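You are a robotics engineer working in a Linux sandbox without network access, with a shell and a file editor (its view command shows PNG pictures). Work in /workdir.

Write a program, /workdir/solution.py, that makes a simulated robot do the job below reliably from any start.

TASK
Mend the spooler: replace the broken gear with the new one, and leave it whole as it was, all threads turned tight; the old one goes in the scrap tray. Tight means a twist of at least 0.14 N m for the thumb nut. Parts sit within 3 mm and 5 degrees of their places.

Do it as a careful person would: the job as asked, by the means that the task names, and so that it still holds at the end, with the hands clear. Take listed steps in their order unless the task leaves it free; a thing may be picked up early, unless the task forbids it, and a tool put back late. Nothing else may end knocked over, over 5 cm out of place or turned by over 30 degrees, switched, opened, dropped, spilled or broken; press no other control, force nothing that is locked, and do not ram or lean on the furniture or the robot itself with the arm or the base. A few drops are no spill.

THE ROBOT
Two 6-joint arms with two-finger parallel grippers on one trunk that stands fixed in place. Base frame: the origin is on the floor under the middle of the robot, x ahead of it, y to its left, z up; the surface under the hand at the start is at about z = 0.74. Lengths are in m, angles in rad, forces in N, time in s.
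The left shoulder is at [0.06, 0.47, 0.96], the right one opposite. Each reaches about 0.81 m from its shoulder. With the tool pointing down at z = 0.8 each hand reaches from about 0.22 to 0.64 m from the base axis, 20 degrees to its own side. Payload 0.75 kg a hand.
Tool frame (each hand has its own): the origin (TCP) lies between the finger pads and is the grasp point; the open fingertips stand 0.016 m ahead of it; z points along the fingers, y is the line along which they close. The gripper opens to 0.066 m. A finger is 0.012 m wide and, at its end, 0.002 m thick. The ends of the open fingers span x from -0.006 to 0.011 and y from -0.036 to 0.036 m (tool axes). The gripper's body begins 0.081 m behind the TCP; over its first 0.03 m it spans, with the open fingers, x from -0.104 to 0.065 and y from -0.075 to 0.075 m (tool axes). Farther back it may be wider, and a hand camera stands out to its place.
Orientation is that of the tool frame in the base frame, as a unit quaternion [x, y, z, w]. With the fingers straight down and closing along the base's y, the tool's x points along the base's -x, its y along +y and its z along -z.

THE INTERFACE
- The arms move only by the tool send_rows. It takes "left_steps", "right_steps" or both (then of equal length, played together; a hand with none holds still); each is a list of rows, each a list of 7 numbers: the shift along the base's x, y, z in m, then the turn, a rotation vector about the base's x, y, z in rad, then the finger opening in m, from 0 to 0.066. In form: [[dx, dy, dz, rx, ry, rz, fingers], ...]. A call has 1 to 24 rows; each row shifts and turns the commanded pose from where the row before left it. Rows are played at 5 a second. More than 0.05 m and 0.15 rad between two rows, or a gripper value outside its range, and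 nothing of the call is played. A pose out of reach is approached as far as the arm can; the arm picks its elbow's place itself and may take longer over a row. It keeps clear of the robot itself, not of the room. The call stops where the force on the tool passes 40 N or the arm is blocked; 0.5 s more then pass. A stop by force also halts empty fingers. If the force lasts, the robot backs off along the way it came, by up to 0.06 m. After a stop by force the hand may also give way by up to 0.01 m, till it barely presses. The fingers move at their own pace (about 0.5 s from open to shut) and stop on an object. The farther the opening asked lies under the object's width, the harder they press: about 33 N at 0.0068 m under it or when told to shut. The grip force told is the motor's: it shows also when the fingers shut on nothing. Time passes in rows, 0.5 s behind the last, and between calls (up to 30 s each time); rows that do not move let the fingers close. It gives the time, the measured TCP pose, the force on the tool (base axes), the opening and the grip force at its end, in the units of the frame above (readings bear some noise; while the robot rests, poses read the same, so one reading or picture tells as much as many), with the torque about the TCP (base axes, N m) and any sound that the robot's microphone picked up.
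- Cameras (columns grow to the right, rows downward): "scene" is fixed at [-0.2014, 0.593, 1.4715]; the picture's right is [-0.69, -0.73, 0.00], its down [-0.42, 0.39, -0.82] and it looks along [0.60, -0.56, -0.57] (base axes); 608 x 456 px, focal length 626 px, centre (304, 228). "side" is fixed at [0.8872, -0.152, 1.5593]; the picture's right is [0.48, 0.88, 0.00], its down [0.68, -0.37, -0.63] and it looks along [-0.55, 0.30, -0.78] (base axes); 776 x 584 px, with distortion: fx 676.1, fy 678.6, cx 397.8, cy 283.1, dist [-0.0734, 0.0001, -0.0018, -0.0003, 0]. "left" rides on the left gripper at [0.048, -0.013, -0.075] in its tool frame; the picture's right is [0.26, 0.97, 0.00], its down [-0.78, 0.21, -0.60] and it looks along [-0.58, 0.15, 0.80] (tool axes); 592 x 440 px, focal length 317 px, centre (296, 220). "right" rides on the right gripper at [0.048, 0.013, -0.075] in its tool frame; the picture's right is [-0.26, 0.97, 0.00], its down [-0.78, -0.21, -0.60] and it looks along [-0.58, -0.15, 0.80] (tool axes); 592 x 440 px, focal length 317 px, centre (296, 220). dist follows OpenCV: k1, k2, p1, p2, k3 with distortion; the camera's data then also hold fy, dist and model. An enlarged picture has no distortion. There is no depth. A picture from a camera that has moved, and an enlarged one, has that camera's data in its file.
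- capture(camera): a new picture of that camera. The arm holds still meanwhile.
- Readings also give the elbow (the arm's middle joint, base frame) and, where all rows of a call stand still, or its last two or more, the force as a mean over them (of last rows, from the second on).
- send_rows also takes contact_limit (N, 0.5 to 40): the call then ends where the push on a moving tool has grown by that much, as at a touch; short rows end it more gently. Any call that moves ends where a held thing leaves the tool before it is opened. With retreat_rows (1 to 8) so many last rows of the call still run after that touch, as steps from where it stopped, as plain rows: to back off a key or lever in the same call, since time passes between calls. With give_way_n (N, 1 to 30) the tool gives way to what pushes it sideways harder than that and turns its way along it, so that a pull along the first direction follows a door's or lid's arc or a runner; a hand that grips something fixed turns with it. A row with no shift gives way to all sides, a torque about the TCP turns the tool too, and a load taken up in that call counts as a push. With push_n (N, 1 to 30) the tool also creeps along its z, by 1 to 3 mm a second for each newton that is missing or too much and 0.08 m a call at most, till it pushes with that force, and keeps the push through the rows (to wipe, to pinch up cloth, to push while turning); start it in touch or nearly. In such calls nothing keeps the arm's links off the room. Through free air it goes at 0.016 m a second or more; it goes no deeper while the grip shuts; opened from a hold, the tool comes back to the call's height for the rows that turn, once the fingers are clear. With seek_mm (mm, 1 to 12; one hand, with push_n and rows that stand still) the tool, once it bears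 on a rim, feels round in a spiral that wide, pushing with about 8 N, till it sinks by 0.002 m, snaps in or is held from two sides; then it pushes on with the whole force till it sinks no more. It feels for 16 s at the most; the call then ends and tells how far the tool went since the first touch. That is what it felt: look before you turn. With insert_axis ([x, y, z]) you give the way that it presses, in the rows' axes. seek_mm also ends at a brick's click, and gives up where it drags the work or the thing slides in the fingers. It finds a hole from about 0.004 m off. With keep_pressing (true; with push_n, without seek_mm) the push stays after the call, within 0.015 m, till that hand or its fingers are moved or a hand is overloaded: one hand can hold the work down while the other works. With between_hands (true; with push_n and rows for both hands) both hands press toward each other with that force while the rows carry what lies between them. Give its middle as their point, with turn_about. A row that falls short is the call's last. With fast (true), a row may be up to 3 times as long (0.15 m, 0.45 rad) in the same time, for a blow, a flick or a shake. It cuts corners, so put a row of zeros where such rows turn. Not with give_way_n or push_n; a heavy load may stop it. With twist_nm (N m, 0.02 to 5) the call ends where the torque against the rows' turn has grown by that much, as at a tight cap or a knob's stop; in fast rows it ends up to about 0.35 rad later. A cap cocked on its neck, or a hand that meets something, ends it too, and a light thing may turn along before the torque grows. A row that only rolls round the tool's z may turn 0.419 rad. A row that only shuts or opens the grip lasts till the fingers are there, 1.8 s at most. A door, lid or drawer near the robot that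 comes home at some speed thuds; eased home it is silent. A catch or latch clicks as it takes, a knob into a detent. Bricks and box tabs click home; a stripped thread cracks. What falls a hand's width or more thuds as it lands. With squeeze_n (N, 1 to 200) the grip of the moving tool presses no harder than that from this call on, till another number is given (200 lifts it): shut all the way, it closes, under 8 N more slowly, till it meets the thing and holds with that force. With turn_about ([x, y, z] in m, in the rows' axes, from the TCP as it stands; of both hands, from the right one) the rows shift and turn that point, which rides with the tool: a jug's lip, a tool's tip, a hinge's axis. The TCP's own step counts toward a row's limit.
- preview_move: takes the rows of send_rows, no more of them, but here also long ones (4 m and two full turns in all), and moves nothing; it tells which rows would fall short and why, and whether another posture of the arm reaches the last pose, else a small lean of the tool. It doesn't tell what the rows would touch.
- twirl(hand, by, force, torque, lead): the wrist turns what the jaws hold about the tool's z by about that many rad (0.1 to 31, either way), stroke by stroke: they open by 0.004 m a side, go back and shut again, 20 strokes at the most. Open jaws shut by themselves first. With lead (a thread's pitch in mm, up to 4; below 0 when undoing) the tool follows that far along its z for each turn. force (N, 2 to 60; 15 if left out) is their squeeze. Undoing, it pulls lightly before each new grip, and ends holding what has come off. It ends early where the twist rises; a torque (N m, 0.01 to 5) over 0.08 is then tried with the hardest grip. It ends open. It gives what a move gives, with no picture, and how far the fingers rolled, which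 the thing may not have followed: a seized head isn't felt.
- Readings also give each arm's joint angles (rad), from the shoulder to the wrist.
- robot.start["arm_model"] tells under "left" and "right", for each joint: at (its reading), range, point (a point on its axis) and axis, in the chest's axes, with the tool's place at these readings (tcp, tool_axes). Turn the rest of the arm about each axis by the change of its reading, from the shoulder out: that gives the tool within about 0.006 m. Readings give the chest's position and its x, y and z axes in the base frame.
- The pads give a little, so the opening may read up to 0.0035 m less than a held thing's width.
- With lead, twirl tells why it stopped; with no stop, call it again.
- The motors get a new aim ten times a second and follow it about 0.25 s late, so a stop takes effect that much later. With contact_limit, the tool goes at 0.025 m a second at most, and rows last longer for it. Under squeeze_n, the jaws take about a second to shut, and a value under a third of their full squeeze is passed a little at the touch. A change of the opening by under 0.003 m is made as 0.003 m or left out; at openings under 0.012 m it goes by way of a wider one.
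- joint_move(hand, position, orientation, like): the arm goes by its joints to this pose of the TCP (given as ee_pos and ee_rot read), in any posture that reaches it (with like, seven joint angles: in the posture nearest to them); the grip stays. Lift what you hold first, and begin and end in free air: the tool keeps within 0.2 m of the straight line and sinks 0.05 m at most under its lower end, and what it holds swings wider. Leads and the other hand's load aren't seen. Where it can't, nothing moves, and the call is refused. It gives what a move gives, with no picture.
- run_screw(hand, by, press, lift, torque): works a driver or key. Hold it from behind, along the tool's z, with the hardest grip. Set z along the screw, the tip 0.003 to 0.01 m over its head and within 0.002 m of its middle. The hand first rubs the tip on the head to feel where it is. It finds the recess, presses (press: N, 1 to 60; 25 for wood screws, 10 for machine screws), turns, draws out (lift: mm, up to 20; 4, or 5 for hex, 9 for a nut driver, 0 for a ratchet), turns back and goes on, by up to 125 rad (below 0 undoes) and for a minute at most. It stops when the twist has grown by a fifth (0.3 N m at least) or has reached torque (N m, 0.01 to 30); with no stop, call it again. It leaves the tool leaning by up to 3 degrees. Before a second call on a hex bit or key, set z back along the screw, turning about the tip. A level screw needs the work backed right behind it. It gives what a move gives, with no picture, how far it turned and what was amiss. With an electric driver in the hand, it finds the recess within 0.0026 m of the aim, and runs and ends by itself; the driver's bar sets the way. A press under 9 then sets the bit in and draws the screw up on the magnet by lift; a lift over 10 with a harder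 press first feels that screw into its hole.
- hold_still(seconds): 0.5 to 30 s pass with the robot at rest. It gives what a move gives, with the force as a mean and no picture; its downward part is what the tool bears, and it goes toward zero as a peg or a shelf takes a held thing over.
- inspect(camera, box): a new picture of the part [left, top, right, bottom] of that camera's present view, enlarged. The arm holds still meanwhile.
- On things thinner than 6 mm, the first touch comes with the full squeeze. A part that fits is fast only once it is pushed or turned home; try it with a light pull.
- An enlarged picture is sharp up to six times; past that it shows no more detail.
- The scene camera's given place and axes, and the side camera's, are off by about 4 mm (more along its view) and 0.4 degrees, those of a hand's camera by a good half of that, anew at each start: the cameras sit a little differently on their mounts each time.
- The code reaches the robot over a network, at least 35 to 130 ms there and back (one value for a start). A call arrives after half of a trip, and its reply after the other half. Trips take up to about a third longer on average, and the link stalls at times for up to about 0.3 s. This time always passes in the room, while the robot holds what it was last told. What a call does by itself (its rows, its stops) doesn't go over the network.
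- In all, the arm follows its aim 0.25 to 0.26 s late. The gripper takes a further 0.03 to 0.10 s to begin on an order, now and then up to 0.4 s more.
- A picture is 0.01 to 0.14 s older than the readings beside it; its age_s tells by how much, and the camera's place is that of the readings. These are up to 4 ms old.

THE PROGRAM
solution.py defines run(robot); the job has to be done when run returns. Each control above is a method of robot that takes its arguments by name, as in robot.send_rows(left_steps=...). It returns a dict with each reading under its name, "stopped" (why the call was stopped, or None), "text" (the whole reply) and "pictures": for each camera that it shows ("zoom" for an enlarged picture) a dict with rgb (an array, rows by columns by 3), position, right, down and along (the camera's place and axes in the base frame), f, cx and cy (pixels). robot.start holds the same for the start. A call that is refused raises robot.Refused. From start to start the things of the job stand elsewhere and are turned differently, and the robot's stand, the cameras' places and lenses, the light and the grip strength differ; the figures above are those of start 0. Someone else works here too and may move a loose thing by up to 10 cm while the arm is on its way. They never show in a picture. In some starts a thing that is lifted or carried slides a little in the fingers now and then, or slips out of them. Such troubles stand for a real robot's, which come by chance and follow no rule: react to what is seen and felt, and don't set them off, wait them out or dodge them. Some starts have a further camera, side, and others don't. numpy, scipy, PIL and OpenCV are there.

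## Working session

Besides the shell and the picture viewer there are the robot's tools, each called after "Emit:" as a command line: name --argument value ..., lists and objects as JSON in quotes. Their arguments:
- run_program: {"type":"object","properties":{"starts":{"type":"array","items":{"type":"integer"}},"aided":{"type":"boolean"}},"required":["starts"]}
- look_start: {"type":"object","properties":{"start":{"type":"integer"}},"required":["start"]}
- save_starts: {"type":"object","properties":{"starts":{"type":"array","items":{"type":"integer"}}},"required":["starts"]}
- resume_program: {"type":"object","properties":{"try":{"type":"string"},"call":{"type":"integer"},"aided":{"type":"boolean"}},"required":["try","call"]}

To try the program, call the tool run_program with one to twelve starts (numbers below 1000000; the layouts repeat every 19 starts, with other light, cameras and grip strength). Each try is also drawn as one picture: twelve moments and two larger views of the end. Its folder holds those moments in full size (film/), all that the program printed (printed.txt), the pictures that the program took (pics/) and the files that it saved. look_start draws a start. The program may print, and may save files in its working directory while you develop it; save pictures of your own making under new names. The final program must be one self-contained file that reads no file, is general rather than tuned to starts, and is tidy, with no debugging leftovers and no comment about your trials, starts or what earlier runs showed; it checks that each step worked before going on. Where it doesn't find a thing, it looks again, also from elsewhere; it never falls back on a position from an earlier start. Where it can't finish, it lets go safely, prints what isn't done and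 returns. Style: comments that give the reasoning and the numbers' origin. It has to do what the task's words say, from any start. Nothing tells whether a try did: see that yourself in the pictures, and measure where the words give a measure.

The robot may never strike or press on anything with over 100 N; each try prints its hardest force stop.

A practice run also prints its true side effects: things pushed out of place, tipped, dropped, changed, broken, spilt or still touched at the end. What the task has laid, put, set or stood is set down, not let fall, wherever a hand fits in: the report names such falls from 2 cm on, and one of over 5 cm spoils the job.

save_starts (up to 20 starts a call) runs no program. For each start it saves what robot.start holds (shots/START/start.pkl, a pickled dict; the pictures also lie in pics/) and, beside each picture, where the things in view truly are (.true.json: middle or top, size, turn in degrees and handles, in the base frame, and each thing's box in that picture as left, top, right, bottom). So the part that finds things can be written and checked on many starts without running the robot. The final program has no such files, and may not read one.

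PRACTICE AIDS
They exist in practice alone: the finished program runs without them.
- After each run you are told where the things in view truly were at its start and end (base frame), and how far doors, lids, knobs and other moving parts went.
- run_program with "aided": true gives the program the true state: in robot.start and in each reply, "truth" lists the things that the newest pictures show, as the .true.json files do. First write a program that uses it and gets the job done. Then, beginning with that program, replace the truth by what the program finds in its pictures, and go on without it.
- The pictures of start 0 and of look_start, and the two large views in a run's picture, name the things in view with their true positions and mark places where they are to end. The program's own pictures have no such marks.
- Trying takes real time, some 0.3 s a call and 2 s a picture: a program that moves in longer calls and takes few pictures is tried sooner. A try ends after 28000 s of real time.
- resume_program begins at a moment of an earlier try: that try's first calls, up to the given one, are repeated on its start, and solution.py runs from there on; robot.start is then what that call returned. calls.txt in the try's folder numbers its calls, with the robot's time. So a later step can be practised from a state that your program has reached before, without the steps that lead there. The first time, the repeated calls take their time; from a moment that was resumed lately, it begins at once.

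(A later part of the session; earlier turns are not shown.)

```bash
cd /workdir; cut -c1-260 runs/003_start0/printed.txt | head -90; ls runs/003_start0/pics
```

```text
/workdir/runs/003_start0 3.13.15 (main, Aug  5 2026, 12:25:43) [GCC 15.3.0] ['Refused', 'start']
[{'name': 'crank gear', 'centre': [0.42, 0.122, 0.773], 'size': [0.071, 0.071, 0.034], 'yaw': -90.0, 'tilt': 0, 'foot_top_z': [0.756, 0.79]}, {'name': 'spindle gear', 'centre': [0.42, 0.026, 0.773], 'size': [0.031, 0.031, 0.034], 'yaw': -90.0, 'tilt': 0, 'foot
s 0.0 [0.4534, 0.3266, 1.0117] [ 0.2292  0.8021 -0.1146] [-0.6, -0.4, -1.0] [-0.01, 0.02, 0.01] 0.0661 None ['scene', 'right', 'left', 'side']
z 0.8 [0.4534, 0.3266, 1.0117] [ 0.2292  0.8021 -0.1146] [0.8, -0.3, 0.5] [0.02, 0.07, -0.05] 0.0661 None []
time_s: 0.8
left_ee_pos: [0.4534, 0.3266, 1.0117]
left_ee_rot: [0.001, 1.0, 0.002, -0.007]
left_ft_force: [0.8, -0.3, 0.5]
left_mean force: [0.66, -0.28, 0.51]
left_wrist_torque: [0.02, 0.07, -0.05]
left_grip_width: 0.0661
left_grasp_force: 0.1
left_joint angles: [0.349, 0.216, 0.0, 1.449, 0.002, 1.491, 0.346]
left_elbow: [0.1751, 0.428, 1.2401]
right_ee_pos: [0.3517, -0.0312, 0.9789]
right_ee_rot: [-0.002, 1.0, -0.007, -0.004]
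right_ft_force: [1.5, 2.4, 0.6]
right_mean force: [1.35, 2.32, 0.87]
right_wrist_torque: [-0.02, 0.05, 0.01]
right_grip_width: 0.0661
right_grasp_force: 0.0
right_joint angles: [0.984, 0.66, 0.0, 0.852, 0.0, 1.648, 0.981]
right_elbow: [0.188, -0.2779, 1.161]
left joints allow a turn about the tool's z of: [3.316, -2.618]
chest position: [-0.0, 0.0001, 0.9602]
chest axes: [[1.0, 0.0, 0.0], [0.0, 1.0, 0.0], [0.0, 0.0, 1.0]]
dict_keys(['stopped', 'text', 'time_s', 'left_ee_pos', 'left_ee_rot', 'left_ft_force', 'left_mean force', 'left_wrist_torque', 'left_grip_width', 'left_grasp_force', 'left_joint angles', 'left_elbow', 'right_ee_pos', 'right_ee_rot', 'right_ft_force', 'right_me
z 1.5 [0.4533, 0.3266, 1.0117] [ 0.2292  0.8021 -0.1146] [0.3, -0.3, 1.0] [0.01, 0.01, 0.0] 0.0661 None []
r 3.7 [0.4533, 0.3265, 1.0116] [ 0.2292  0.8021 -0.1146] [1.2, 0.4, 1.0] [-0.03, 0.01, 0.0] 0.0661 None []
m 6.2 [0.3509, 0.0671, 0.9312] [ 0.6875  0.3438 -0.3438] [-1.7, 2.4, -1.4] [-0.07, 0.0, 0.03] 0.0661 None []
z 7.0 [0.3513, 0.0667, 0.9313] [ 0.5729  0.3438 -0.3438] [-3.0, 2.8, 0.1] [-0.08, -0.02, -0.01] 0.0661 None []
z 8.4 [0.3514, 0.0666, 0.9314] [ 0.5729  0.3438 -0.3438] [-1.0, 2.8, -0.2] [-0.06, 0.01, -0.03] 0.0661 None []
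0 1 9.1 [0.3514, 0.0666, 0.9319] [ 0.5729  0.3438 -0.3438] [-2.7, 3.1, -0.4] [-0.09, -0.01, 0.0] 0.0661 None []
0 1 9.9 [0.3523, 0.0672, 0.932] [ 0.5729  0.4584 -0.1146] [-2.4, 2.4, -0.1] [-0.05, 0.01, 0.0] 0.0661 None []
0 1 10.6 [0.3539, 0.0674, 0.9316] [ 0.5729  0.4584 -0.1146] [-2.2, 2.1, -0.5] [-0.12, -0.01, -0.02] 0.0661 None []
0 1 11.4 [0.3549, 0.0675, 0.9323] [ 0.6875  0.4584 -0.1146] [-2.5, 3.0, -0.7] [-0.07, -0.03, 0.04] 0.0661 None []
0 1 12.2 [0.3553, 0.0681, 0.9326] [ 0.6875  0.4584 -0.1146] [-2.0, 2.3, 0.0] [-0.06, -0.04, 0.02] 0.0661 None []
0 1 12.9 [0.3564, 0.0686, 0.9324] [ 0.6875  0.4584 -0.1146] [-1.5, 2.5, -0.2] [-0.03, 0.0, -0.01] 0.0661 None []
0 1 13.7 [0.3572, 0.0681, 0.9321] [ 0.6875  0.4584 -0.1146] [-2.8, 3.4, 0.3] [-0.07, -0.03, 0.01] 0.0661 None []
0 1 14.4 [0.3586, 0.068, 0.9317] [ 0.6875  0.4584 -0.1146] [-3.6, 3.4, -1.0] [-0.09, -0.03, 0.02] 0.0661 None []
0 -1 15.2 [0.3587, 0.068, 0.9317] [ 0.6875  0.4584 -0.1146] [-1.0, 2.6, 0.1] [-0.06, -0.04, -0.02] 0.0661 None []
0 -1 15.9 [0.3587, 0.068, 0.9317] [ 0.6875  0.4584 -0.1146] [-2.0, 1.0, -0.6] [-0.05, -0.03, -0.01] 0.0661 None []
0 -1 16.7 [0.3587, 0.068, 0.9317] [ 0.6875  0.4584 -0.1146] [0.2, 0.8, -0.2] [-0.02, -0.02, -0.01] 0.0661 None []
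0 -1 17.5 [0.3587, 0.068, 0.9316] [ 0.6875  0.4584 -0.1146] [1.2, -0.6, 0.6] [0.0, 0.05, 0.02] 0.0661 None []
0 -1 18.3 [0.3578, 0.0675, 0.9314] [0.6875 0.4584 0.    ] [1.0, -0.6, -0.1] [0.03, 0.03, 0.0] 0.0661 None []
0 -1 19.1 [0.3562, 0.0678, 0.9294] [1.0313 0.5729 0.    ] [1.5, -1.2, 0.3] [0.05, 0.04, 0.01] 0.0661 None []
0 -1 19.8 [0.3551, 0.0677, 0.9282] [1.0313 0.6875 0.    ] [3.1, -2.4, 1.4] [0.07, 0.07, 0.0] 0.0661 None []
0 -1 20.6 [0.354, 0.0678, 0.9269] [ 1.1459  0.6875 -0.1146] [1.6, -2.3, -0.3] [0.1, 0.05, 0.02] 0.0661 None []
1 1 21.3 [0.3536, 0.0686, 0.9257] [ 1.2604  0.8021 -0.1146] [3.0, -1.7, -0.1] [0.04, 0.09, 0.04] 0.0661 None []
1 1 22.1 [0.3527, 0.0695, 0.9235] [ 1.375   0.9167 -0.1146] [2.4, -3.5, 0.6] [0.04, 0.08, -0.02] 0.0661 None []
1 1 22.9 [0.3522, 0.0703, 0.9226] [ 1.4896  1.0312 -0.1146] [2.5, -4.2, 0.1] [0.03, 0.08, -0.01] 0.0661 None []
1 1 23.6 [0.3517, 0.0707, 0.9219] [ 1.7187  1.1458 -0.1146] [3.0, -4.3, 0.4] [0.06, 0.05, 0.05] 0.0661 None []
1 1 24.4 [0.3518, 0.0716, 0.9222] [ 1.7187  1.1458 -0.1146] [3.2, -4.0, 0.4] [0.04, 0.07, 0.01] 0.0661 None []
1 1 25.1 [0.3519, 0.0727, 0.9215] [ 1.7187  1.1458 -0.1146] [3.4, -3.9, -0.3] [0.05, 0.05, 0.01] 0.0661 None []
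1 1 25.9 [0.3517, 0.0732, 0.9219] [ 1.7187  1.1458 -0.1146] [2.8, -4.1, -0.1] [0.08, 0.02, 0.03] 0.0661 None []
1 1 26.6 [0.3516, 0.0744, 0.9211] [ 1.7187  1.1458 -0.1146] [3.4, -4.2, 0.6] [0.08, 0.07, 0.02] 0.0661 None []
1 -1 27.4 [0.3516, 0.0745, 0.9212] [ 1.7187  1.1458 -0.1146] [2.0, -3.0, 0.0] [0.04, 0.04, 0.0] 0.0661 None []
1 -1 28.2 [0.3517, 0.0745, 0.9214] [ 1.7187  1.1458 -0.1146] [0.8, -0.3, -0.5] [-0.04, 0.03, -0.04] 0.0661 None []
1 -1 28.9 [0.3517, 0.0745, 0.9216] [ 1.6041  1.1458 -0.1146] [1.5, -1.4, -1.4] [0.02, 0.01, 0.01] 0.0661 None []
1 -1 29.7 [0.3521, 0.0739, 0.9226] [1.4896 1.0312 0.    ] [0.7, 1.5, -1.8] [-0.04, -0.03, 0.01] 0.0661 None []
1 -1 30.4 [0.3521, 0.0738, 0.9228] [1.4896 1.0312 0.    ] [-1.1, 0.7, -1.3] [-0.07, -0.06, 0.01] 0.0661 None []
1 -1 31.2 [0.3527, 0.072, 0.9251] [1.2604 0.8021 0.    ] [-1.5, 2.1, -1.5] [-0.04, -0.05, 0.03] 0.0661 None []
1 -1 32.0 [0.3532, 0.0709, 0.9275] [ 1.1459  0.5729 -0.1146] [-1.6, 2.7, -0.5] [-0.08, -0.06, 0.0] 0.0661 None []
1 -1 32.8 [0.3532, 0.0708, 0.9277] [ 1.0313  0.5729 -0.1146] [-1.3, 2.9, -1.4] [-0.08, -0.06, -0.04] 0.0661 None []
2 1 33.5 [0.3536, 0.0701, 0.9291] [1.0313 0.5729 0.    ] [-1.7, 3.0, -1.5] [-0.07, -0.05, 0.01] 0.0661 None []
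2 1 34.3 [0.3532, 0.0703, 0.9292] [1.1459 0.6875 0.    ] [-1.7, 1.6, -0.1] [-0.09, -0.07, 0.02] 0.0661 None []
2 1 35.1 [0.353, 0.0703, 0.931] [1.1459 0.6875 0.    ] [-1.5, 2.9, -0.8] [-0.06, -0.04, 0.02] 0.0661 None []
2 1 35.8 [0.3529, 0.0701, 0.9312] [1.1459 0.6875 0.    ] [-0.8, 1.5, 0.4] [-0.04, -0.05, 0.02] 0.0661 None []
2 1 36.6 [0.3528, 0.0701, 0.9317] [1.1459 0.6875 0.    ] [-1.2, 2.7, -1.1] [-0.06, -0.03, -0.04] 0.0661 None []
2 1 37.3 [0.353, 0.0695, 0.9335] [ 1.1459  0.5729 -0.1146] [-1.5, 1.8, -0.1] [-0.05, -0.05, -0.02] 0.0661 None []
2 1 38.1 [0.3525, 0.0697, 0.9337] [1.1459 0.6875 0.    ] [-0.2, 2.0, -1.9] [-0.06, -0.07, 0.02] 0.0661 None []
2 1 38.9 [0.353, 0.0692, 0.9354] [ 1.1459  0.6875 -0.1146] [-2.5, 2.6, -1.3] [-0.09, -0.04, 0.02] 0.0661 None []
2 -1 39.6 [0.3529, 0.0691, 0.9356] [ 1.1459  0.5729 -0.1146] [-0.2, 0.4, -0.3] [0.05, 0.0, 0.04] 0.0661 None []
2 -1 40.4 [0.3528, 0.0689, 0.9356] [ 1.1459  0.5729 -0.1146] [-0.7, 0.0, -0.7] [0.05, 0.05, 0.03] 0.0661 None []
2 -1 41.1 [0.353, 0.0685, 0.9357] [ 1.0313  0.5729 -0.1146] [0.1, 0.1, 0.3] [0.07, 0.06, -0.02] 0.0661 None []
2 -1 41.9 [0.3532, 0.0682, 0.9356] [ 0.9167  0.4584 -0.1146] [-0.9, -0.1, 0.4] [0.07, 0.05, -0.02] 0.0661 None []
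2 -1 42.6 [0.3535, 0.0674, 0.9352] [ 0.6875  0.4584 -0.1146] [0.8, -0.5, 0.9] [0.03, 0.06, 0.01] 0.0661 None []
2 -1 43.4 [0.3536, 0.0671, 0.9351] [ 0.6875  0.3438 -0.1146] [1.1, -0.3, 0.2] [0.03, 0.06, 0.02] 0.0661 None []
2 -1 44.2 [0.3535, 0.0677, 0.9333] [ 0.6875  0.3438 -0.1146] [1.3, -1.4, 0.8] [0.08, 0.04, -0.03] 0.0661 None []
2 -1 44.9 [0.3535, 0.0677, 0.9331] [ 0.6875  0.3438 -0.1146] [0.3, -0.5, 1.1] [0.06, 0.07, 0.01] 0.0661 None []
taken
[{'name': 'crank gear', 'centre': [0.42, 0.122, 0.773], 'size': [0.071, 0.071, 0.034], 'yaw': -90.0, 'tilt': 0, 'foot_top_z': [0.756, 0.79]}, {'name': 'spindle gear', 'centre': [0.42, 0.026, 0.773], 'size': [0.031, 0.031, 0.034], 'yaw': -90.0, 'tilt': 0, 'foot
left hand would fall short: row 1 (row 1: the arm is stretched; short by 0.179 m and 0.0 rad; no clear posture reaches the last pose from here)
000_left.json
000_left.png
000_right.json
000_right.png
000_scene.json
000_scene.png
000_side.json
000_side.png
063_left.json
063_left.png
064_zoom.json
064_zoom.png
```

View /workdir/runs/003_start0/pics/063_left.png

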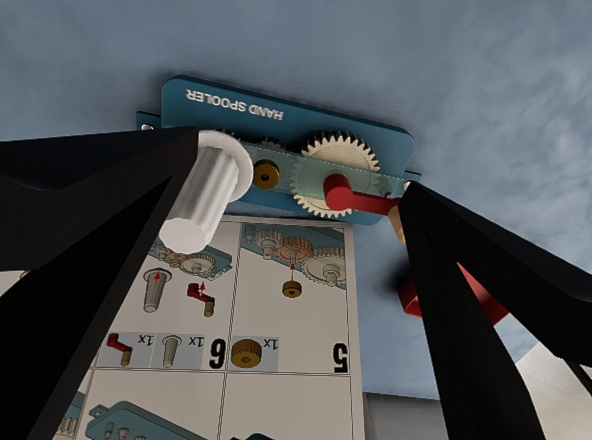

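View /workdir/runs/003_start0/pics/064_zoom.png

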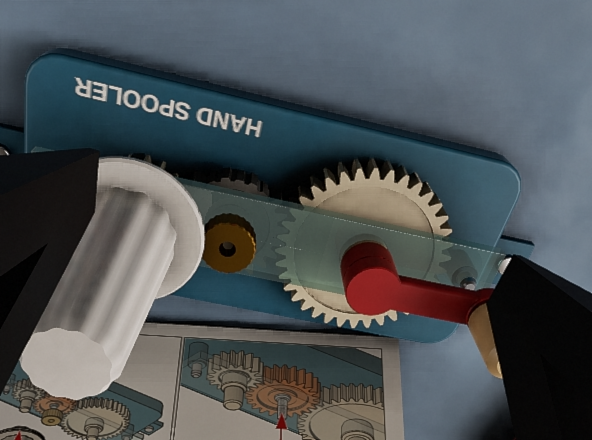

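View /workdir/runs/003_start0/film.png

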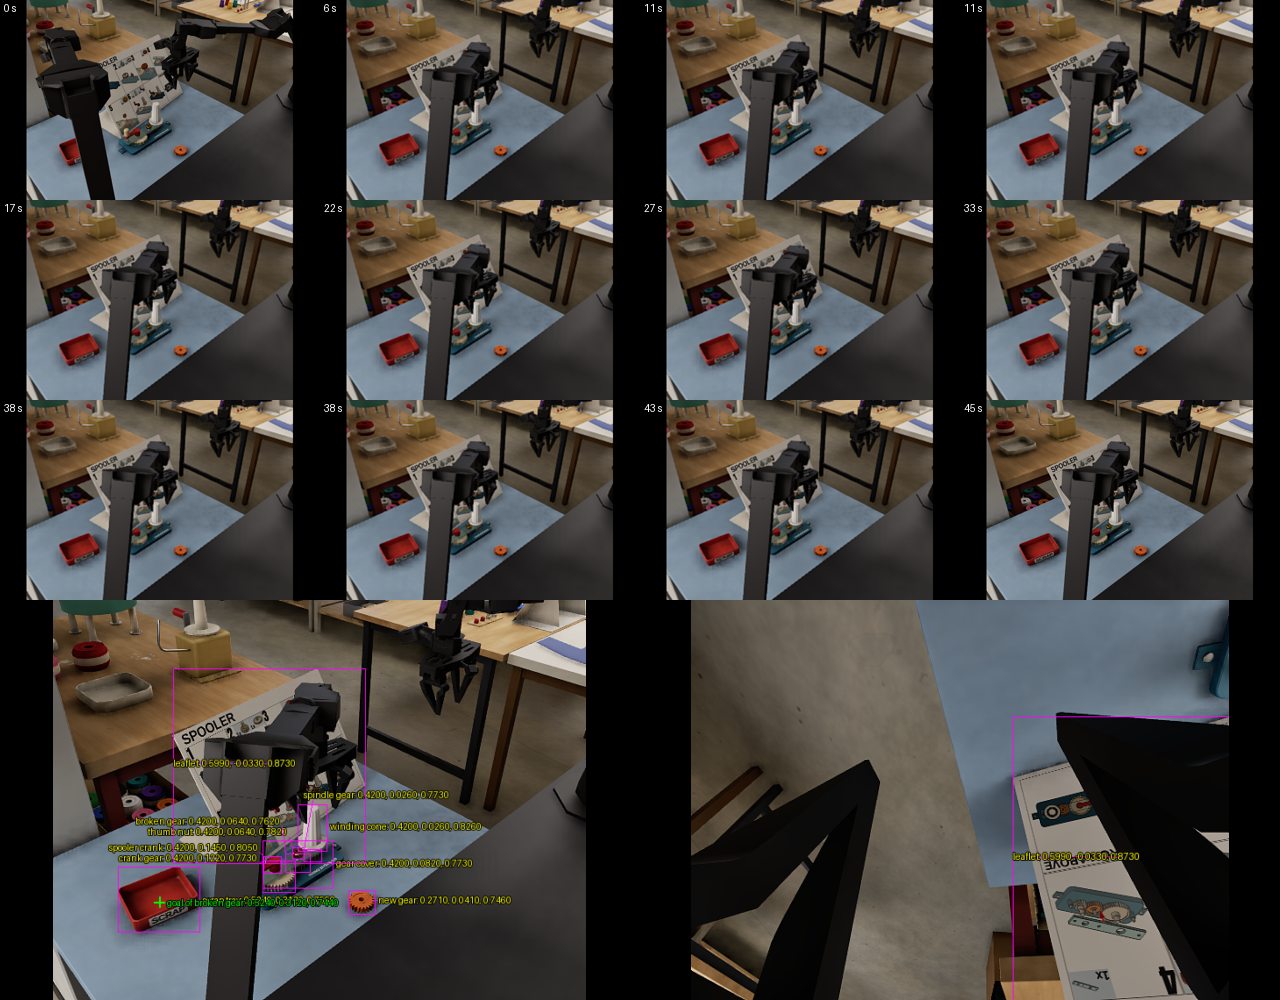

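```bash
cd /workdir; cat > dev/lib0.py <<'E'
import numpy as np, time, pickle
from scipy.spatial.transform import Rotation as Rot
np.set_printoptions(precision=4,suppress=True,linewidth=220)
J6=[0,1,3,4,5,6]
def rv(v): return Rot.from_rotvec(v).as_matrix()
def lg(R): return Rot.from_matrix(R).as_rotvec()
def T_(R,p):
    T=np.eye(4);T[:3,:3]=R;T[:3,3]=p;return T
DOWN=np.diag([-1.,1,-1])
class Arm:
    def __init__(s,robot,h):
        s.robot=robot;s.h=h;m=robot.start['arm_model'][h] if 'arm_model' in robot.start else pickle.load(open('/workdir/shots/0/start.pkl','rb'))['arm_model'][h]
        s.at=np.array(m['at'])[J6];s.ax=np.array(m['axis'])[J6];s.ax/=np.linalg.norm(s.ax,axis=1)[:,None]
        s.pt=np.array(m['point'])[J6]+[0,0,0.96]
        s.T0=T_(Rot.from_matrix(np.array(m['tool_axes']).T).as_matrix(),np.array(m['tcp'])+[0,0,0.96])
        s.r=robot.start;s.cmd=s.pose();s.w=0.066
    def pose(s): return T_(Rot.from_quat(s.r[s.h+'_ee_rot']).as_matrix(),s.r[s.h+'_ee_pos'])
    def fk(s,q,jac=False):
        A=np.eye(4);ax=[];pt=[]
        for i in range(6):
            ax.append(A[:3,:3]@s.ax[i]);pt.append(A[:3,:3]@s.pt[i]+A[:3,3])
            R=rv(s.ax[i]*(q[i]-s.at[i]));A=A@T_(R,s.pt[i]-R@s.pt[i])
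        T=A@s.T0
        if not jac: return T
        return T,np.array([np.r_[np.cross(a,T[:3,3]-p),a] for a,p in zip(ax,pt)]).T
    def ik(s,T,q=None):
        q=np.array(s.r[s.h+'_joint angles'])[J6] if q is None else q.copy()
        for _ in range(30):
            F,J=s.fk(q,True);e=np.r_[T[:3,3]-F[:3,3],lg(T[:3,:3]@F[:3,:3].T)]
            if np.abs(e).max()<1e-6:break
            d=np.linalg.solve(J.T@J+1e-6*np.eye(6),J.T@e);q+=d*min(1,0.3/np.abs(d).max())
        return q
    def q(s): return s.ik(s.pose())
    def play(s,Ts,w=None,**kw):
        if w is not None: s.w=w
        rows=[];c=s.cmd
        for T in Ts:
            rows.append([*map(float,T[:3,3]-c[:3,3]),*map(float,lg(T[:3,:3]@c[:3,:3].T)),s.w]);c=T
        for i in range(0,len(rows),24):
            s.r=s.robot.send_rows(**{s.h+'_steps':rows[i:i+24]},**kw)
            if s.r['stopped']: print('STOP',s.r['stopped']); s.cmd=s.pose(); return s.r
        s.cmd=c;return s.r
    def line(s,T,step=0.03,ang=0.12,**kw):
        d=T[:3,3]-s.cmd[:3,3];a=lg(T[:3,:3]@s.cmd[:3,:3].T)
        n=max(1,int(np.ceil(max(np.linalg.norm(d)/step,np.linalg.norm(a)/ang))))
        return s.play([T_(rv(a*k/n)@s.cmd[:3,:3],s.cmd[:3,3]+d*k/n) for k in range(1,n+1)],**kw)
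E
cat > dev/exp1.py <<'E'
def run(robot):
    a=Arm(robot,'left');b=Arm(robot,'right')
    b.line(T_(DOWN,[0.3,-0.35,1.05]))
    a.line(T_(DOWN,[0.33,0.12,0.85]))
    q0=a.ik(a.cmd)
    log=[]
    for amp in (0.04,):
        seq=[0.04,0.03,0.02,0.01,0,-0.01,-0.02,-0.03,-0.04,-0.03,-0.02,-0.01,0,0.01,0.02,0.03,0.04,0]
        sg=np.array([1,1,-1,1,1,1.])
        for v in seq:
            qc=q0+sg*v*np.array([.5,.5,1,1,1,1])
            r=a.play([a.fk(qc)])
            print(v,(a.q()-qc)*1000,r['left_ft_force'],r['left_wrist_torque'])
    for rep in range(2):
      for per in (1,2):
        for off in (np.array([1,-1,1,1,-1,1.]),-np.array([1,-1,1,1,-1,1.])):
            a.play([a.fk(q0+off*0.03)])
            a.play([a.fk(q0)])
            e0=(a.q()-q0)*1000
            n=24//per-1
            B=np.array([.5,.5,1,1,1,1])*0.03*(1+rep*0.5)
            Ts=[a.fk(q0+sg*B*(-1)**k*(1-0.85*k/n)) for k in range(n) for _ in range(per)]+[a.fk(q0)]
            r=a.play(Ts)
            print(per,e0,(a.q()-q0)*1000,(a.pose()[:3,3]-a.cmd[:3,3])*1000,r['left_ft_force'])
E
cat dev/lib0.py dev/exp1.py > solution.py
```

```text
(no output)
```

Emit:
run_program --starts '[1,13]' --aided true

```text
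start 1: the program ran to its end; ended at 76 s after 44 calls; force stops 0; side effects: none; picture: runs/004_start1/film.png
truly, at the start (base frame, m): crank gear middle [0.47, 0.122, 0.773], turned -90.0 degrees; spindle gear middle [0.47, 0.026, 0.773], turned -90.0 degrees; new gear middle [0.314, -0.072, 0.746], turned -19.0 degrees; gear cover middle [0.47, 0.082, 0.773], turned -90.0 degrees; thumb nut middle [0.47, 0.064, 0.782], turned -90.0 degrees; spooler crank middle [0.47, 0.145, 0.805], turned -90.0 degrees; winding cone middle [0.47, 0.026, 0.826], turned -90.0 degrees; broken gear middle [0.47, 0.064, 0.762], turned -82.0 degrees; scrap tray top [0.338, 0.305, 0.744], turned -51.0 degrees; scrap tray middle [0.338, 0.305, 0.755], turned -51.0 degrees; leaflet middle [0.64, 0.083, 0.873], turned -84.0 degrees
truly, at the end (base frame, m): crank gear middle [0.47, 0.122, 0.773], turned -90.0 degrees; spindle gear middle [0.47, 0.026, 0.773], turned -90.0 degrees; new gear middle [0.314, -0.072, 0.746], turned -19.0 degrees; gear cover middle [0.47, 0.082, 0.773], turned -90.0 degrees; thumb nut middle [0.47, 0.064, 0.782], turned -90.0 degrees; spooler crank middle [0.47, 0.145, 0.805], turned -90.0 degrees; winding cone middle [0.47, 0.026, 0.826], turned -90.0 degrees; broken gear middle [0.47, 0.064, 0.762], turned -82.0 degrees; scrap tray top [0.338, 0.305, 0.744], turned -51.0 degrees; scrap tray middle [0.338, 0.305, 0.755], turned -51.0 degrees; leaflet middle [0.64, 0.083, 0.873], turned -84.0 degrees
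81 10.7763] [1.4, -1.7, 0.0] [0.05, 0.08, -0.01]
0 [ 4.57   10.177  10.7426 -3.3982 -0.5436 12.3463] [2.0, -3.1, 0.0] [0.03, 0.07, 0.02]
-0.01 [ 3.8056  8.8696 15.1952 -4.8571 -6.0381 10.7096] [2.7, -3.3, 0.3] [0.03, 0.04, 0.02]
-0.02 [ 3.1208 10.6263 10.4251  3.0966  0.6181  6.1513] [2.5, -3.3, -0.7] [0.02, 0.04, 0.0]
-0.03 [ 1.9782 10.8432 11.1765  1.724  -2.984   4.3186] [2.8, -1.9, -1.3] [0.06, 0.08, 0.02]
-0.04 [ 3.1495 14.1795  6.6321  1.5581  3.9579  6.1252] [3.2, -3.3, -0.9] [0.05, 0.05, 0.02]
-0.03 [-1.2283  7.4212 19.2743 -8.8246 -9.5581  7.0221] [2.5, -1.4, -1.2] [0.06, 0.04, -0.01]
-0.02 [ -1.7414   2.9344  26.2131  -7.8854 -12.2064   1.4024] [-0.6, 0.3, -1.6] [-0.03, -0.08, -0.02]
-0.01 [ -1.9203  -2.0631  30.538   -9.1705 -15.798    3.39  ] [-0.7, 0.4, -1.4] [-0.04, -0.03, -0.03]
0 [-3.8442 -6.8028 25.8178 -4.9376 -7.0843 -3.2584] [-0.8, 1.0, -1.2] [-0.04, -0.07, -0.03]
0.01 [ -3.971  -11.068   25.9117  -6.8281 -10.2234  -2.6125] [-1.1, 1.4, 0.7] [0.0, -0.08, -0.01]
0.02 [ -2.0461 -11.0648  21.5342 -11.1515  -7.2923   1.4647] [-2.2, 1.9, -0.3] [-0.03, -0.07, 0.01]
0.03 [ -2.9266 -15.196   25.136   -7.6146 -10.7539   4.8225] [-0.8, 2.5, -0.1] [-0.05, -0.06, 0.0]
0.04 [  0.0359 -18.1364  29.4108 -13.2639 -12.1633   6.7416] [-1.9, 3.7, 0.8] [-0.04, -0.02, -0.03]
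0 [ 1.5192  2.0023 13.3663 -1.9567 -6.5881  8.5379] [1.5, -2.4, 0.3] [0.03, 0.03, -0.01]
1 [ -0.9615 -12.4101  21.6522   0.0075  -9.2455   5.0286] [-0.198  -5.4594 17.5927  1.2897 -3.7214  3.1286] [-3.1  3.8 -2.1] [0.1, 1.6, -0.5]
1 [-1.2477 16.6457  5.4965 -2.9     3.8207 -7.7331] [ 1.1635  7.0631 15.2931 -2.547  -6.3818  4.4984] [-3.1  3.9 -7. ] [-0.7, -0.1, -0.5]
2 [ -0.7551 -13.3455  25.6046   5.1573 -11.3992   0.5366] [ 0.7491 -1.4859 19.423  -2.9489 -4.7655  8.2894] [-3.4  4.7 -4.3] [-0.9, 1.3, -0.8]
2 [-2.705  19.7622 -0.0106 -5.1788  2.1725 -8.0053] [ 0.4093  0.7671 16.7156 -2.9704 -4.3122  5.9595] [-2.9  4.3 -4.6] [1.8, -2.0, -0.2]
1 [ -0.3694 -14.9588  29.5321   1.8739 -13.3581   4.6372] [ 2.6047 -2.4675 13.2364 -1.9531 -1.9877  7.617 ] [-3.1  2.7 -2.3] [0.0, 0.0, 0.2]
1 [-2.94   15.2325  3.5588 -5.129   3.1383 -4.2698] [-0.2098  3.1298 11.9169  1.1662  3.3616  5.1877] [-3.3  4.1 -4.4] [-0.7, 0.9, -0.3]
2 [  0.4723 -12.8059  17.2565   1.8603  -3.2402   7.5087] [ 3.4509 -0.4175  8.157   3.1591  1.8853  3.822 ] [-3.6  1.3 -1.9] [0.3, -1.2, -0.2]
2 [-0.3608 18.0642  4.9915 -2.8103  2.9111 -2.8915] [ 2.5371  3.5251 18.7613 -4.8875 -0.3249  9.094 ] [-4.5  5.4 -6.3] [0.5, 0.4, -0.5]

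start 13: the program ran to its end; ended at 76 s after 44 calls; force stops 0; side effects: none; picture: runs/004_start13/film.png
truly, at the start (base frame, m): crank gear middle [0.47, 0.122, 0.773], turned -90.0 degrees; spindle gear middle [0.47, 0.026, 0.773], turned -90.0 degrees; new gear middle [0.552, 0.023, 0.746], turned 58.0 degrees; gear cover middle [0.47, 0.082, 0.773], turned -90.0 degrees; thumb nut middle [0.47, 0.064, 0.782], turned -90.0 degrees; spooler crank middle [0.47, 0.145, 0.805], turned -90.0 degrees; winding cone middle [0.47, 0.026, 0.826], turned -90.0 degrees; broken gear middle [0.47, 0.064, 0.762], turned -82.0 degrees; scrap tray top [0.374, 0.324, 0.744], turned -65.0 degrees; scrap tray middle [0.374, 0.324, 0.755], turned -65.0 degrees
truly, at the end (base frame, m): crank gear middle [0.47, 0.122, 0.773], turned -90.0 degrees; spindle gear middle [0.47, 0.026, 0.773], turned -90.0 degrees; new gear middle [0.552, 0.023, 0.746], turned 58.0 degrees; gear cover middle [0.47, 0.082, 0.773], turned -90.0 degrees; thumb nut middle [0.47, 0.064, 0.782], turned -90.0 degrees; spooler crank middle [0.47, 0.145, 0.805], turned -90.0 degrees; winding cone middle [0.47, 0.026, 0.826], turned -90.0 degrees; broken gear middle [0.47, 0.064, 0.762], turned -82.0 degrees; scrap tray top [0.374, 0.324, 0.744], turned -65.0 degrees; scrap tray middle [0.374, 0.324, 0.755], turned -65.0 degrees; leaflet middle [0.719, 0.024, 0.873], turned -88.0 degrees
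4, -1.3, 0.8] [0.1, 0.06, 0.0]
0 [ 6.8272  5.6593  4.3202 -5.1987 -0.8105  9.5207] [1.4, -1.6, -0.8] [0.02, 0.09, 0.0]
-0.01 [ 2.5397  9.3389  5.6306  1.3321 -0.4964  4.0963] [2.1, -1.9, 0.5] [0.05, 0.08, 0.03]
-0.02 [ 5.4151 15.659   6.1263 -3.5282  0.5855  7.9999] [2.9, -2.9, -2.4] [0.07, 0.08, 0.03]
-0.03 [ 2.5761 18.3917  2.0629  2.1436  1.3983  4.6243] [1.9, -2.9, -1.2] [0.02, 0.05, 0.02]
-0.04 [ 3.3493 14.6119  9.8748  0.3293 -8.2372  1.2568] [1.6, -2.6, -0.9] [0.06, 0.07, 0.04]
-0.03 [ -0.3712   9.6935  18.4936  -7.7755 -15.5286  -0.5773] [0.8, 0.0, -2.1] [-0.07, -0.1, -0.01]
-0.02 [-0.5499  4.0827 23.7817 -4.1317 -8.4522 -1.4939] [-0.2, 1.5, -1.3] [-0.02, -0.07, 0.0]
-0.01 [  2.2454  -1.6519  25.4517  -9.5324 -13.9126   1.6996] [-1.8, 0.9, -1.2] [-0.06, -0.08, -0.01]
0 [  1.2686  -6.8926  27.1249 -10.9106 -14.7499   1.0251] [-1.5, 2.0, 0.2] [-0.02, -0.07, 0.0]
0.01 [ -0.7785 -10.2102  25.2178  -6.7919 -10.3978   0.5586] [-1.6, 2.8, 0.7] [-0.03, -0.04, 0.01]
0.02 [  3.437  -13.1752  23.1901 -12.928   -8.075    7.8485] [-2.9, 3.1, -0.1] [-0.04, -0.06, -0.03]
0.03 [  3.117  -14.1289  26.3401 -12.6523 -13.8109   3.3593] [-2.4, 2.4, -1.0] [-0.06, -0.09, -0.04]
0.04 [-0.2412 -9.0287 20.5376 -5.9187 -7.6248  0.872 ] [-1.6, 2.8, 0.0] [-0.05, -0.05, -0.02]
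0 [ 1.7032 10.0641  7.706  -1.1156 -3.3827  4.2836] [1.9, -3.2, 0.2] [0.04, 0.09, 0.02]
1 [  2.2428 -16.137   28.8077  -5.592  -16.3188   7.173 ] [ 2.8663 -2.7285 15.2528 -7.0862 -4.5739 10.5544] [-2.6  3.3 -2.7] [0.1, -0.7, -0.4]
1 [  4.8203  15.5804   7.6698 -11.9498  -3.3434   5.0914] [ 4.1305  9.0325 13.9077 -3.4921 -2.5699  5.9603] [-4.3  3.6 -7.5] [-0.7, 0.8, -2.1]
2 [  4.4591 -13.1321  25.6211  -3.2762 -12.1121  12.168 ] [ 3.1654  0.1391 12.667  -0.1204 -2.8088  3.2267] [-3.5  2.3 -3.3] [-0.1, -0.9, 0.3]
2 [ 1.5711 17.8162 -2.0988 -8.2905  6.5907 -0.1339] [ 2.6776  1.316   9.8619 -3.3954 -0.8099  4.4387] [-2.6  2.4 -3.1] [0.1, 0.0, 0.6]
1 [  2.4149 -11.0408  21.657   -2.8256  -7.4399  11.8828] [ 1.9998  5.057  11.2383 -3.4121 -5.9291  3.7807] [-2.3  2.5 -5.1] [1.7, -1.0, -0.3]
1 [  3.3566  18.8953   2.2934 -10.1177  -0.0833   2.6452] [ 2.8497  7.787  10.5762 -6.7272  2.3884 10.3525] [-3.2  4.  -6.1] [-0.9, 0.2, -0.7]
2 [  1.2216 -12.0304  23.3458  -3.2777 -10.9454   8.9285] [ 5.2547  2.734  13.7649 -3.8974  1.0714  7.2829] [-4.6  3.3 -4.7] [-0.7, 1.3, -0.4]
2 [  2.9     18.6289   5.9086 -10.1723  -3.4432   0.2437] [ 4.0275  3.9079  9.4278 -3.4304  7.0379  9.8039] [-4.1  3.4 -4.1] [-0.2, 0.2, -0.5]
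```

```bash
cd /workdir; cat > dev/exp1.py <<'E'
def run(robot):
    a=Arm(robot,'left');b=Arm(robot,'right')
    b.line(T_(DOWN,[0.3,-0.35,1.05]))
    a.line(T_(DOWN,[0.40,0.06,0.93]))
    q0=a.ik(a.cmd)
    log=[]
    t=time.time()
    seq=list(np.arange(0,30,1.))+list(np.arange(30,-30,-1.))+list(np.arange(-30,10,1.))
    sg=np.array([.5,-1,1,1,1,1.])
    for v in seq:
        qc=q0+sg*v*0.001
        r=a.play([a.fk(qc)])
        log.append(np.r_[v,qc-q0,a.q()-q0,np.array(r['left_joint angles'])[J6]-q0,r['left_ft_force'],r['left_wrist_torque']])
    print('real',time.time()-t,len(seq))
    t=time.time();robot.capture(camera='left');print('cap',time.time()-t)
    t=time.time();robot.inspect(camera='left',box=[100,100,300,250]);print('insp',time.time()-t)
    t=time.time();robot.hold_still(seconds=10);print('hold',time.time()-t)
    np.save('log.npy',np.array(log))
E
cat dev/lib0.py dev/exp1.py > solution.py; python3 -c "import matplotlib; print(matplotlib.__version__)"
```

```text
Traceback (most recent call last):
  File "<string>", line 1, in <module>
    import matplotlib; print(matplotlib.__version__)
    ^^^^^^^^^^^^^^^^^
ModuleNotFoundError: No module named 'matplotlib'
```

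Emit:
run_program --starts '[1]' --aided true

```text
start 1: the program ran to its end; ended at 123 s after 135 calls; force stops 0; side effects: none; picture: runs/005_start1/film.png
truly, at the start (base frame, m): crank gear middle [0.47, 0.122, 0.773], turned -90.0 degrees; spindle gear middle [0.47, 0.026, 0.773], turned -90.0 degrees; new gear middle [0.314, -0.072, 0.746], turned -19.0 degrees; gear cover middle [0.47, 0.082, 0.773], turned -90.0 degrees; thumb nut middle [0.47, 0.064, 0.782], turned -90.0 degrees; spooler crank middle [0.47, 0.145, 0.805], turned -90.0 degrees; winding cone middle [0.47, 0.026, 0.826], turned -90.0 degrees; broken gear middle [0.47, 0.064, 0.762], turned -82.0 degrees; scrap tray top [0.338, 0.305, 0.744], turned -51.0 degrees; scrap tray middle [0.338, 0.305, 0.755], turned -51.0 degrees; leaflet middle [0.64, 0.083, 0.873], turned -84.0 degrees
truly, at the end (base frame, m): crank gear middle [0.47, 0.122, 0.773], turned -90.0 degrees; spindle gear middle [0.47, 0.026, 0.773], turned -90.0 degrees; new gear middle [0.314, -0.072, 0.746], turned -19.0 degrees; gear cover middle [0.47, 0.082, 0.773], turned -90.0 degrees; thumb nut middle [0.47, 0.064, 0.782], turned -90.0 degrees; spooler crank middle [0.47, 0.145, 0.805], turned -90.0 degrees; winding cone middle [0.47, 0.026, 0.826], turned -90.0 degrees; broken gear middle [0.47, 0.064, 0.762], turned -82.0 degrees; scrap tray top [0.338, 0.305, 0.744], turned -51.0 degrees; leaflet middle [0.64, 0.083, 0.873], turned -84.0 degrees; scrap tray middle [0.338, 0.305, 0.755], turned -51.0 degrees
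real 46.981682777404785 130
cap 0.5141422748565674
insp 0.4326045513153076
hold 2.8677148818969727
```

```bash
cd /workdir; cat > dev/plot.py <<'E'
import numpy as np,cv2
def panel(series,title='',W=500,H=320):
    im=np.full((H,W,3),255,np.uint8)
    xs=np.concatenate([s[0] for s in series]);ys=np.concatenate([s[1] for s in series])
    x0,x1,y0,y1=xs.min(),xs.max(),ys.min(),ys.max()
    if x1==x0:x1+=1
    if y1==y0:y1+=1
    cols=[(200,0,0),(0,0,220),(0,150,0),(150,0,150),(0,140,200),(0,0,0)]
    f=lambda x,y:(int(45+(x-x0)/(x1-x0)*(W-55)),int(H-25-(y-y0)/(y1-y0)*(H-45)))
    for t in np.linspace(0,1,5):
        x=x0+t*(x1-x0);y=y0+t*(y1-y0)
        cv2.line(im,f(x,y0),f(x,y1),(220,220,220));cv2.line(im,f(x0,y),f(x1,y),(220,220,220))
        cv2.putText(im,f'{x:.3g}',(f(x,y0)[0]-15,H-8),0,0.4,(0,0,0));cv2.putText(im,f'{y:.3g}',(2,f(x0,y)[1]+4),0,0.4,(0,0,0))
    for s,c in zip(series,cols*5):
        P=[f(x,y) for x,y in zip(s[0],s[1])]
        if len(s)<3:
            for p,q in zip(P,P[1:]): cv2.line(im,p,q,c,1,cv2.LINE_AA)
        for p in P: cv2.circle(im,p,2,c,-1)
    cv2.putText(im,title,(50,14),0,0.5,(0,0,0))
    return im
def grid(ims,n,fn=None):
    h=max(i.shape[0] for i in ims);w=max(i.shape[1] for i in ims)
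    G=np.full((h*((len(ims)+n-1)//n),w*n,3),255,np.uint8)
    for k,i in enumerate(ims): G[(k//n)*h:(k//n)*h+i.shape[0],(k%n)*w:(k%n)*w+i.shape[1]]=i
    if fn: cv2.imwrite(fn,G)
    return G
E
python3 - <<'E'
import sys;sys.path.insert(0,'dev')
from plot import *
L=np.load('runs/005_start1/log.npy')
grid([panel([(L[:,1+j]*1e3,L[:,7+j]*1e3),(L[:,1+j]*1e3,L[:,13+j]*1e3)],f'j{j}') for j in range(6)],3,'/tmp/a.png')
E
```

```text
(no output)
```

View /tmp/a.png

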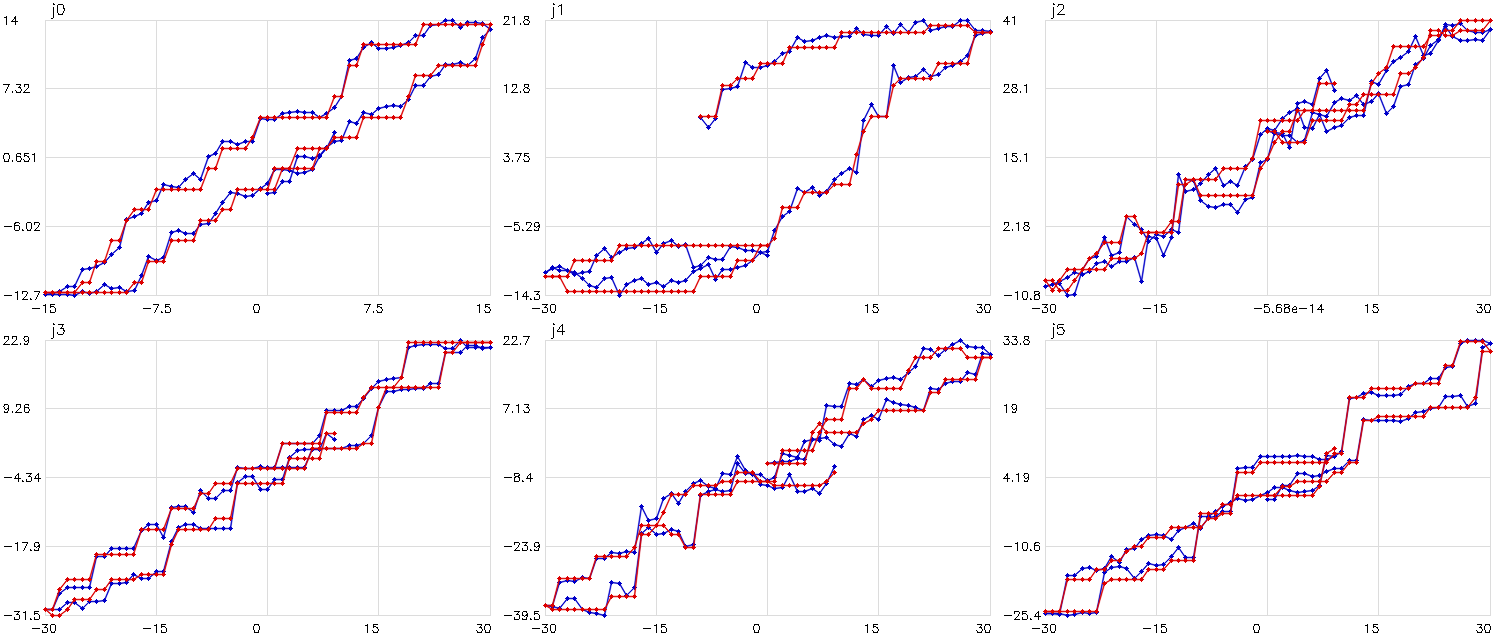

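```bash
cd /workdir; cat > dev/exp1.py <<'E'
def run(robot):
    a=Arm(robot,'left');b=Arm(robot,'right')
    b.line(T_(DOWN,[0.3,-0.35,1.05]))
    a.line(T_(DOWN,[0.40,0.06,0.95]))
    q0=a.ik(a.cmd)
    log=[]
    for j in (5,4,2):
      seq=list(np.arange(0,40,1.))+list(np.arange(40,-1,-1.))
      sg=np.eye(6)[j]
      for v in seq:
        qc=q0+sg*v*0.001
        r=a.play([a.fk(qc)])
        log.append(np.r_[v,qc-q0,a.q()-q0,np.array(r['left_joint angles'])[J6]-q0,r['left_ft_force'],r['left_wrist_torque'],a.pose()[:3,3]-a.cmd[:3,3]])
    np.save('log.npy',np.array(log))
E
cat dev/lib0.py dev/exp1.py > solution.py
```

```text
(no output)
```

Emit:
run_program --starts '[1,20]' --aided true

```text
start 1: the program ran to its end; ended at 205 s after 245 calls; force stops 0; side effects: none; picture: runs/006_start1/film.png
truly, at the start (base frame, m): crank gear middle [0.47, 0.122, 0.773], turned -90.0 degrees; spindle gear middle [0.47, 0.026, 0.773], turned -90.0 degrees; new gear middle [0.314, -0.072, 0.746], turned -19.0 degrees; gear cover middle [0.47, 0.082, 0.773], turned -90.0 degrees; thumb nut middle [0.47, 0.064, 0.782], turned -90.0 degrees; spooler crank middle [0.47, 0.145, 0.805], turned -90.0 degrees; winding cone middle [0.47, 0.026, 0.826], turned -90.0 degrees; broken gear middle [0.47, 0.064, 0.762], turned -82.0 degrees; scrap tray top [0.338, 0.305, 0.744], turned -51.0 degrees; scrap tray middle [0.338, 0.305, 0.755], turned -51.0 degrees; leaflet middle [0.64, 0.083, 0.873], turned -84.0 degrees
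truly, at the end (base frame, m): crank gear middle [0.47, 0.122, 0.773], turned -90.0 degrees; spindle gear middle [0.47, 0.026, 0.773], turned -90.0 degrees; new gear middle [0.314, -0.072, 0.746], turned -19.0 degrees; gear cover middle [0.47, 0.082, 0.773], turned -90.0 degrees; thumb nut middle [0.47, 0.064, 0.782], turned -90.0 degrees; spooler crank middle [0.47, 0.145, 0.805], turned -90.0 degrees; winding cone middle [0.47, 0.026, 0.826], turned -90.0 degrees; broken gear middle [0.47, 0.064, 0.762], turned -82.0 degrees; scrap tray top [0.338, 0.305, 0.744], turned -51.0 degrees; leaflet middle [0.64, 0.083, 0.873], turned -84.0 degrees; scrap tray middle [0.338, 0.305, 0.755], turned -51.0 degrees

start 20: the program ran to its end; ended at 203 s after 245 calls; force stops 0; side effects: none; picture: runs/006_start20/film.png
truly, at the start (base frame, m): crank gear middle [0.47, 0.122, 0.773], turned -90.0 degrees; spindle gear middle [0.47, 0.026, 0.773], turned -90.0 degrees; new gear middle [0.314, -0.072, 0.746], turned -19.0 degrees; gear cover middle [0.47, 0.082, 0.773], turned -90.0 degrees; thumb nut middle [0.47, 0.064, 0.782], turned -90.0 degrees; spooler crank middle [0.47, 0.145, 0.805], turned -90.0 degrees; winding cone middle [0.47, 0.026, 0.826], turned -90.0 degrees; broken gear middle [0.47, 0.064, 0.762], turned -82.0 degrees; scrap tray top [0.338, 0.305, 0.744], turned -51.0 degrees; scrap tray middle [0.338, 0.305, 0.755], turned -51.0 degrees; leaflet middle [0.64, 0.083, 0.873], turned -84.0 degrees
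truly, at the end (base frame, m): crank gear middle [0.47, 0.122, 0.773], turned -90.0 degrees; spindle gear middle [0.47, 0.026, 0.773], turned -90.0 degrees; new gear middle [0.314, -0.072, 0.746], turned -19.0 degrees; gear cover middle [0.47, 0.082, 0.773], turned -90.0 degrees; thumb nut middle [0.47, 0.064, 0.782], turned -90.0 degrees; spooler crank middle [0.47, 0.145, 0.805], turned -90.0 degrees; winding cone middle [0.47, 0.026, 0.826], turned -90.0 degrees; broken gear middle [0.47, 0.064, 0.762], turned -82.0 degrees; scrap tray top [0.338, 0.305, 0.744], turned -51.0 degrees; leaflet middle [0.64, 0.083, 0.873], turned -84.0 degrees; scrap tray middle [0.338, 0.305, 0.755], turned -51.0 degrees
```

```bash
cd /workdir; python3 - <<'E'
import sys,glob;sys.path.insert(0,'dev')
from plot import *
P=[]
for f in sorted(glob.glob('runs/006*/log.npy')):
  A=np.load(f)
  for k,j in enumerate((5,4,2)):
    L=A[81*k:81*k+81]
    P.append(panel([(L[:,0],L[:,13+j]*1e3)]+[(L[:,0],(L[:,13+i]-L[0,13+i])*1e3) for i in range(6) if i!=j],f'j{j}',600,400))
grid(P,3,'/tmp/a.png')
E
```

```text
(no output)
```

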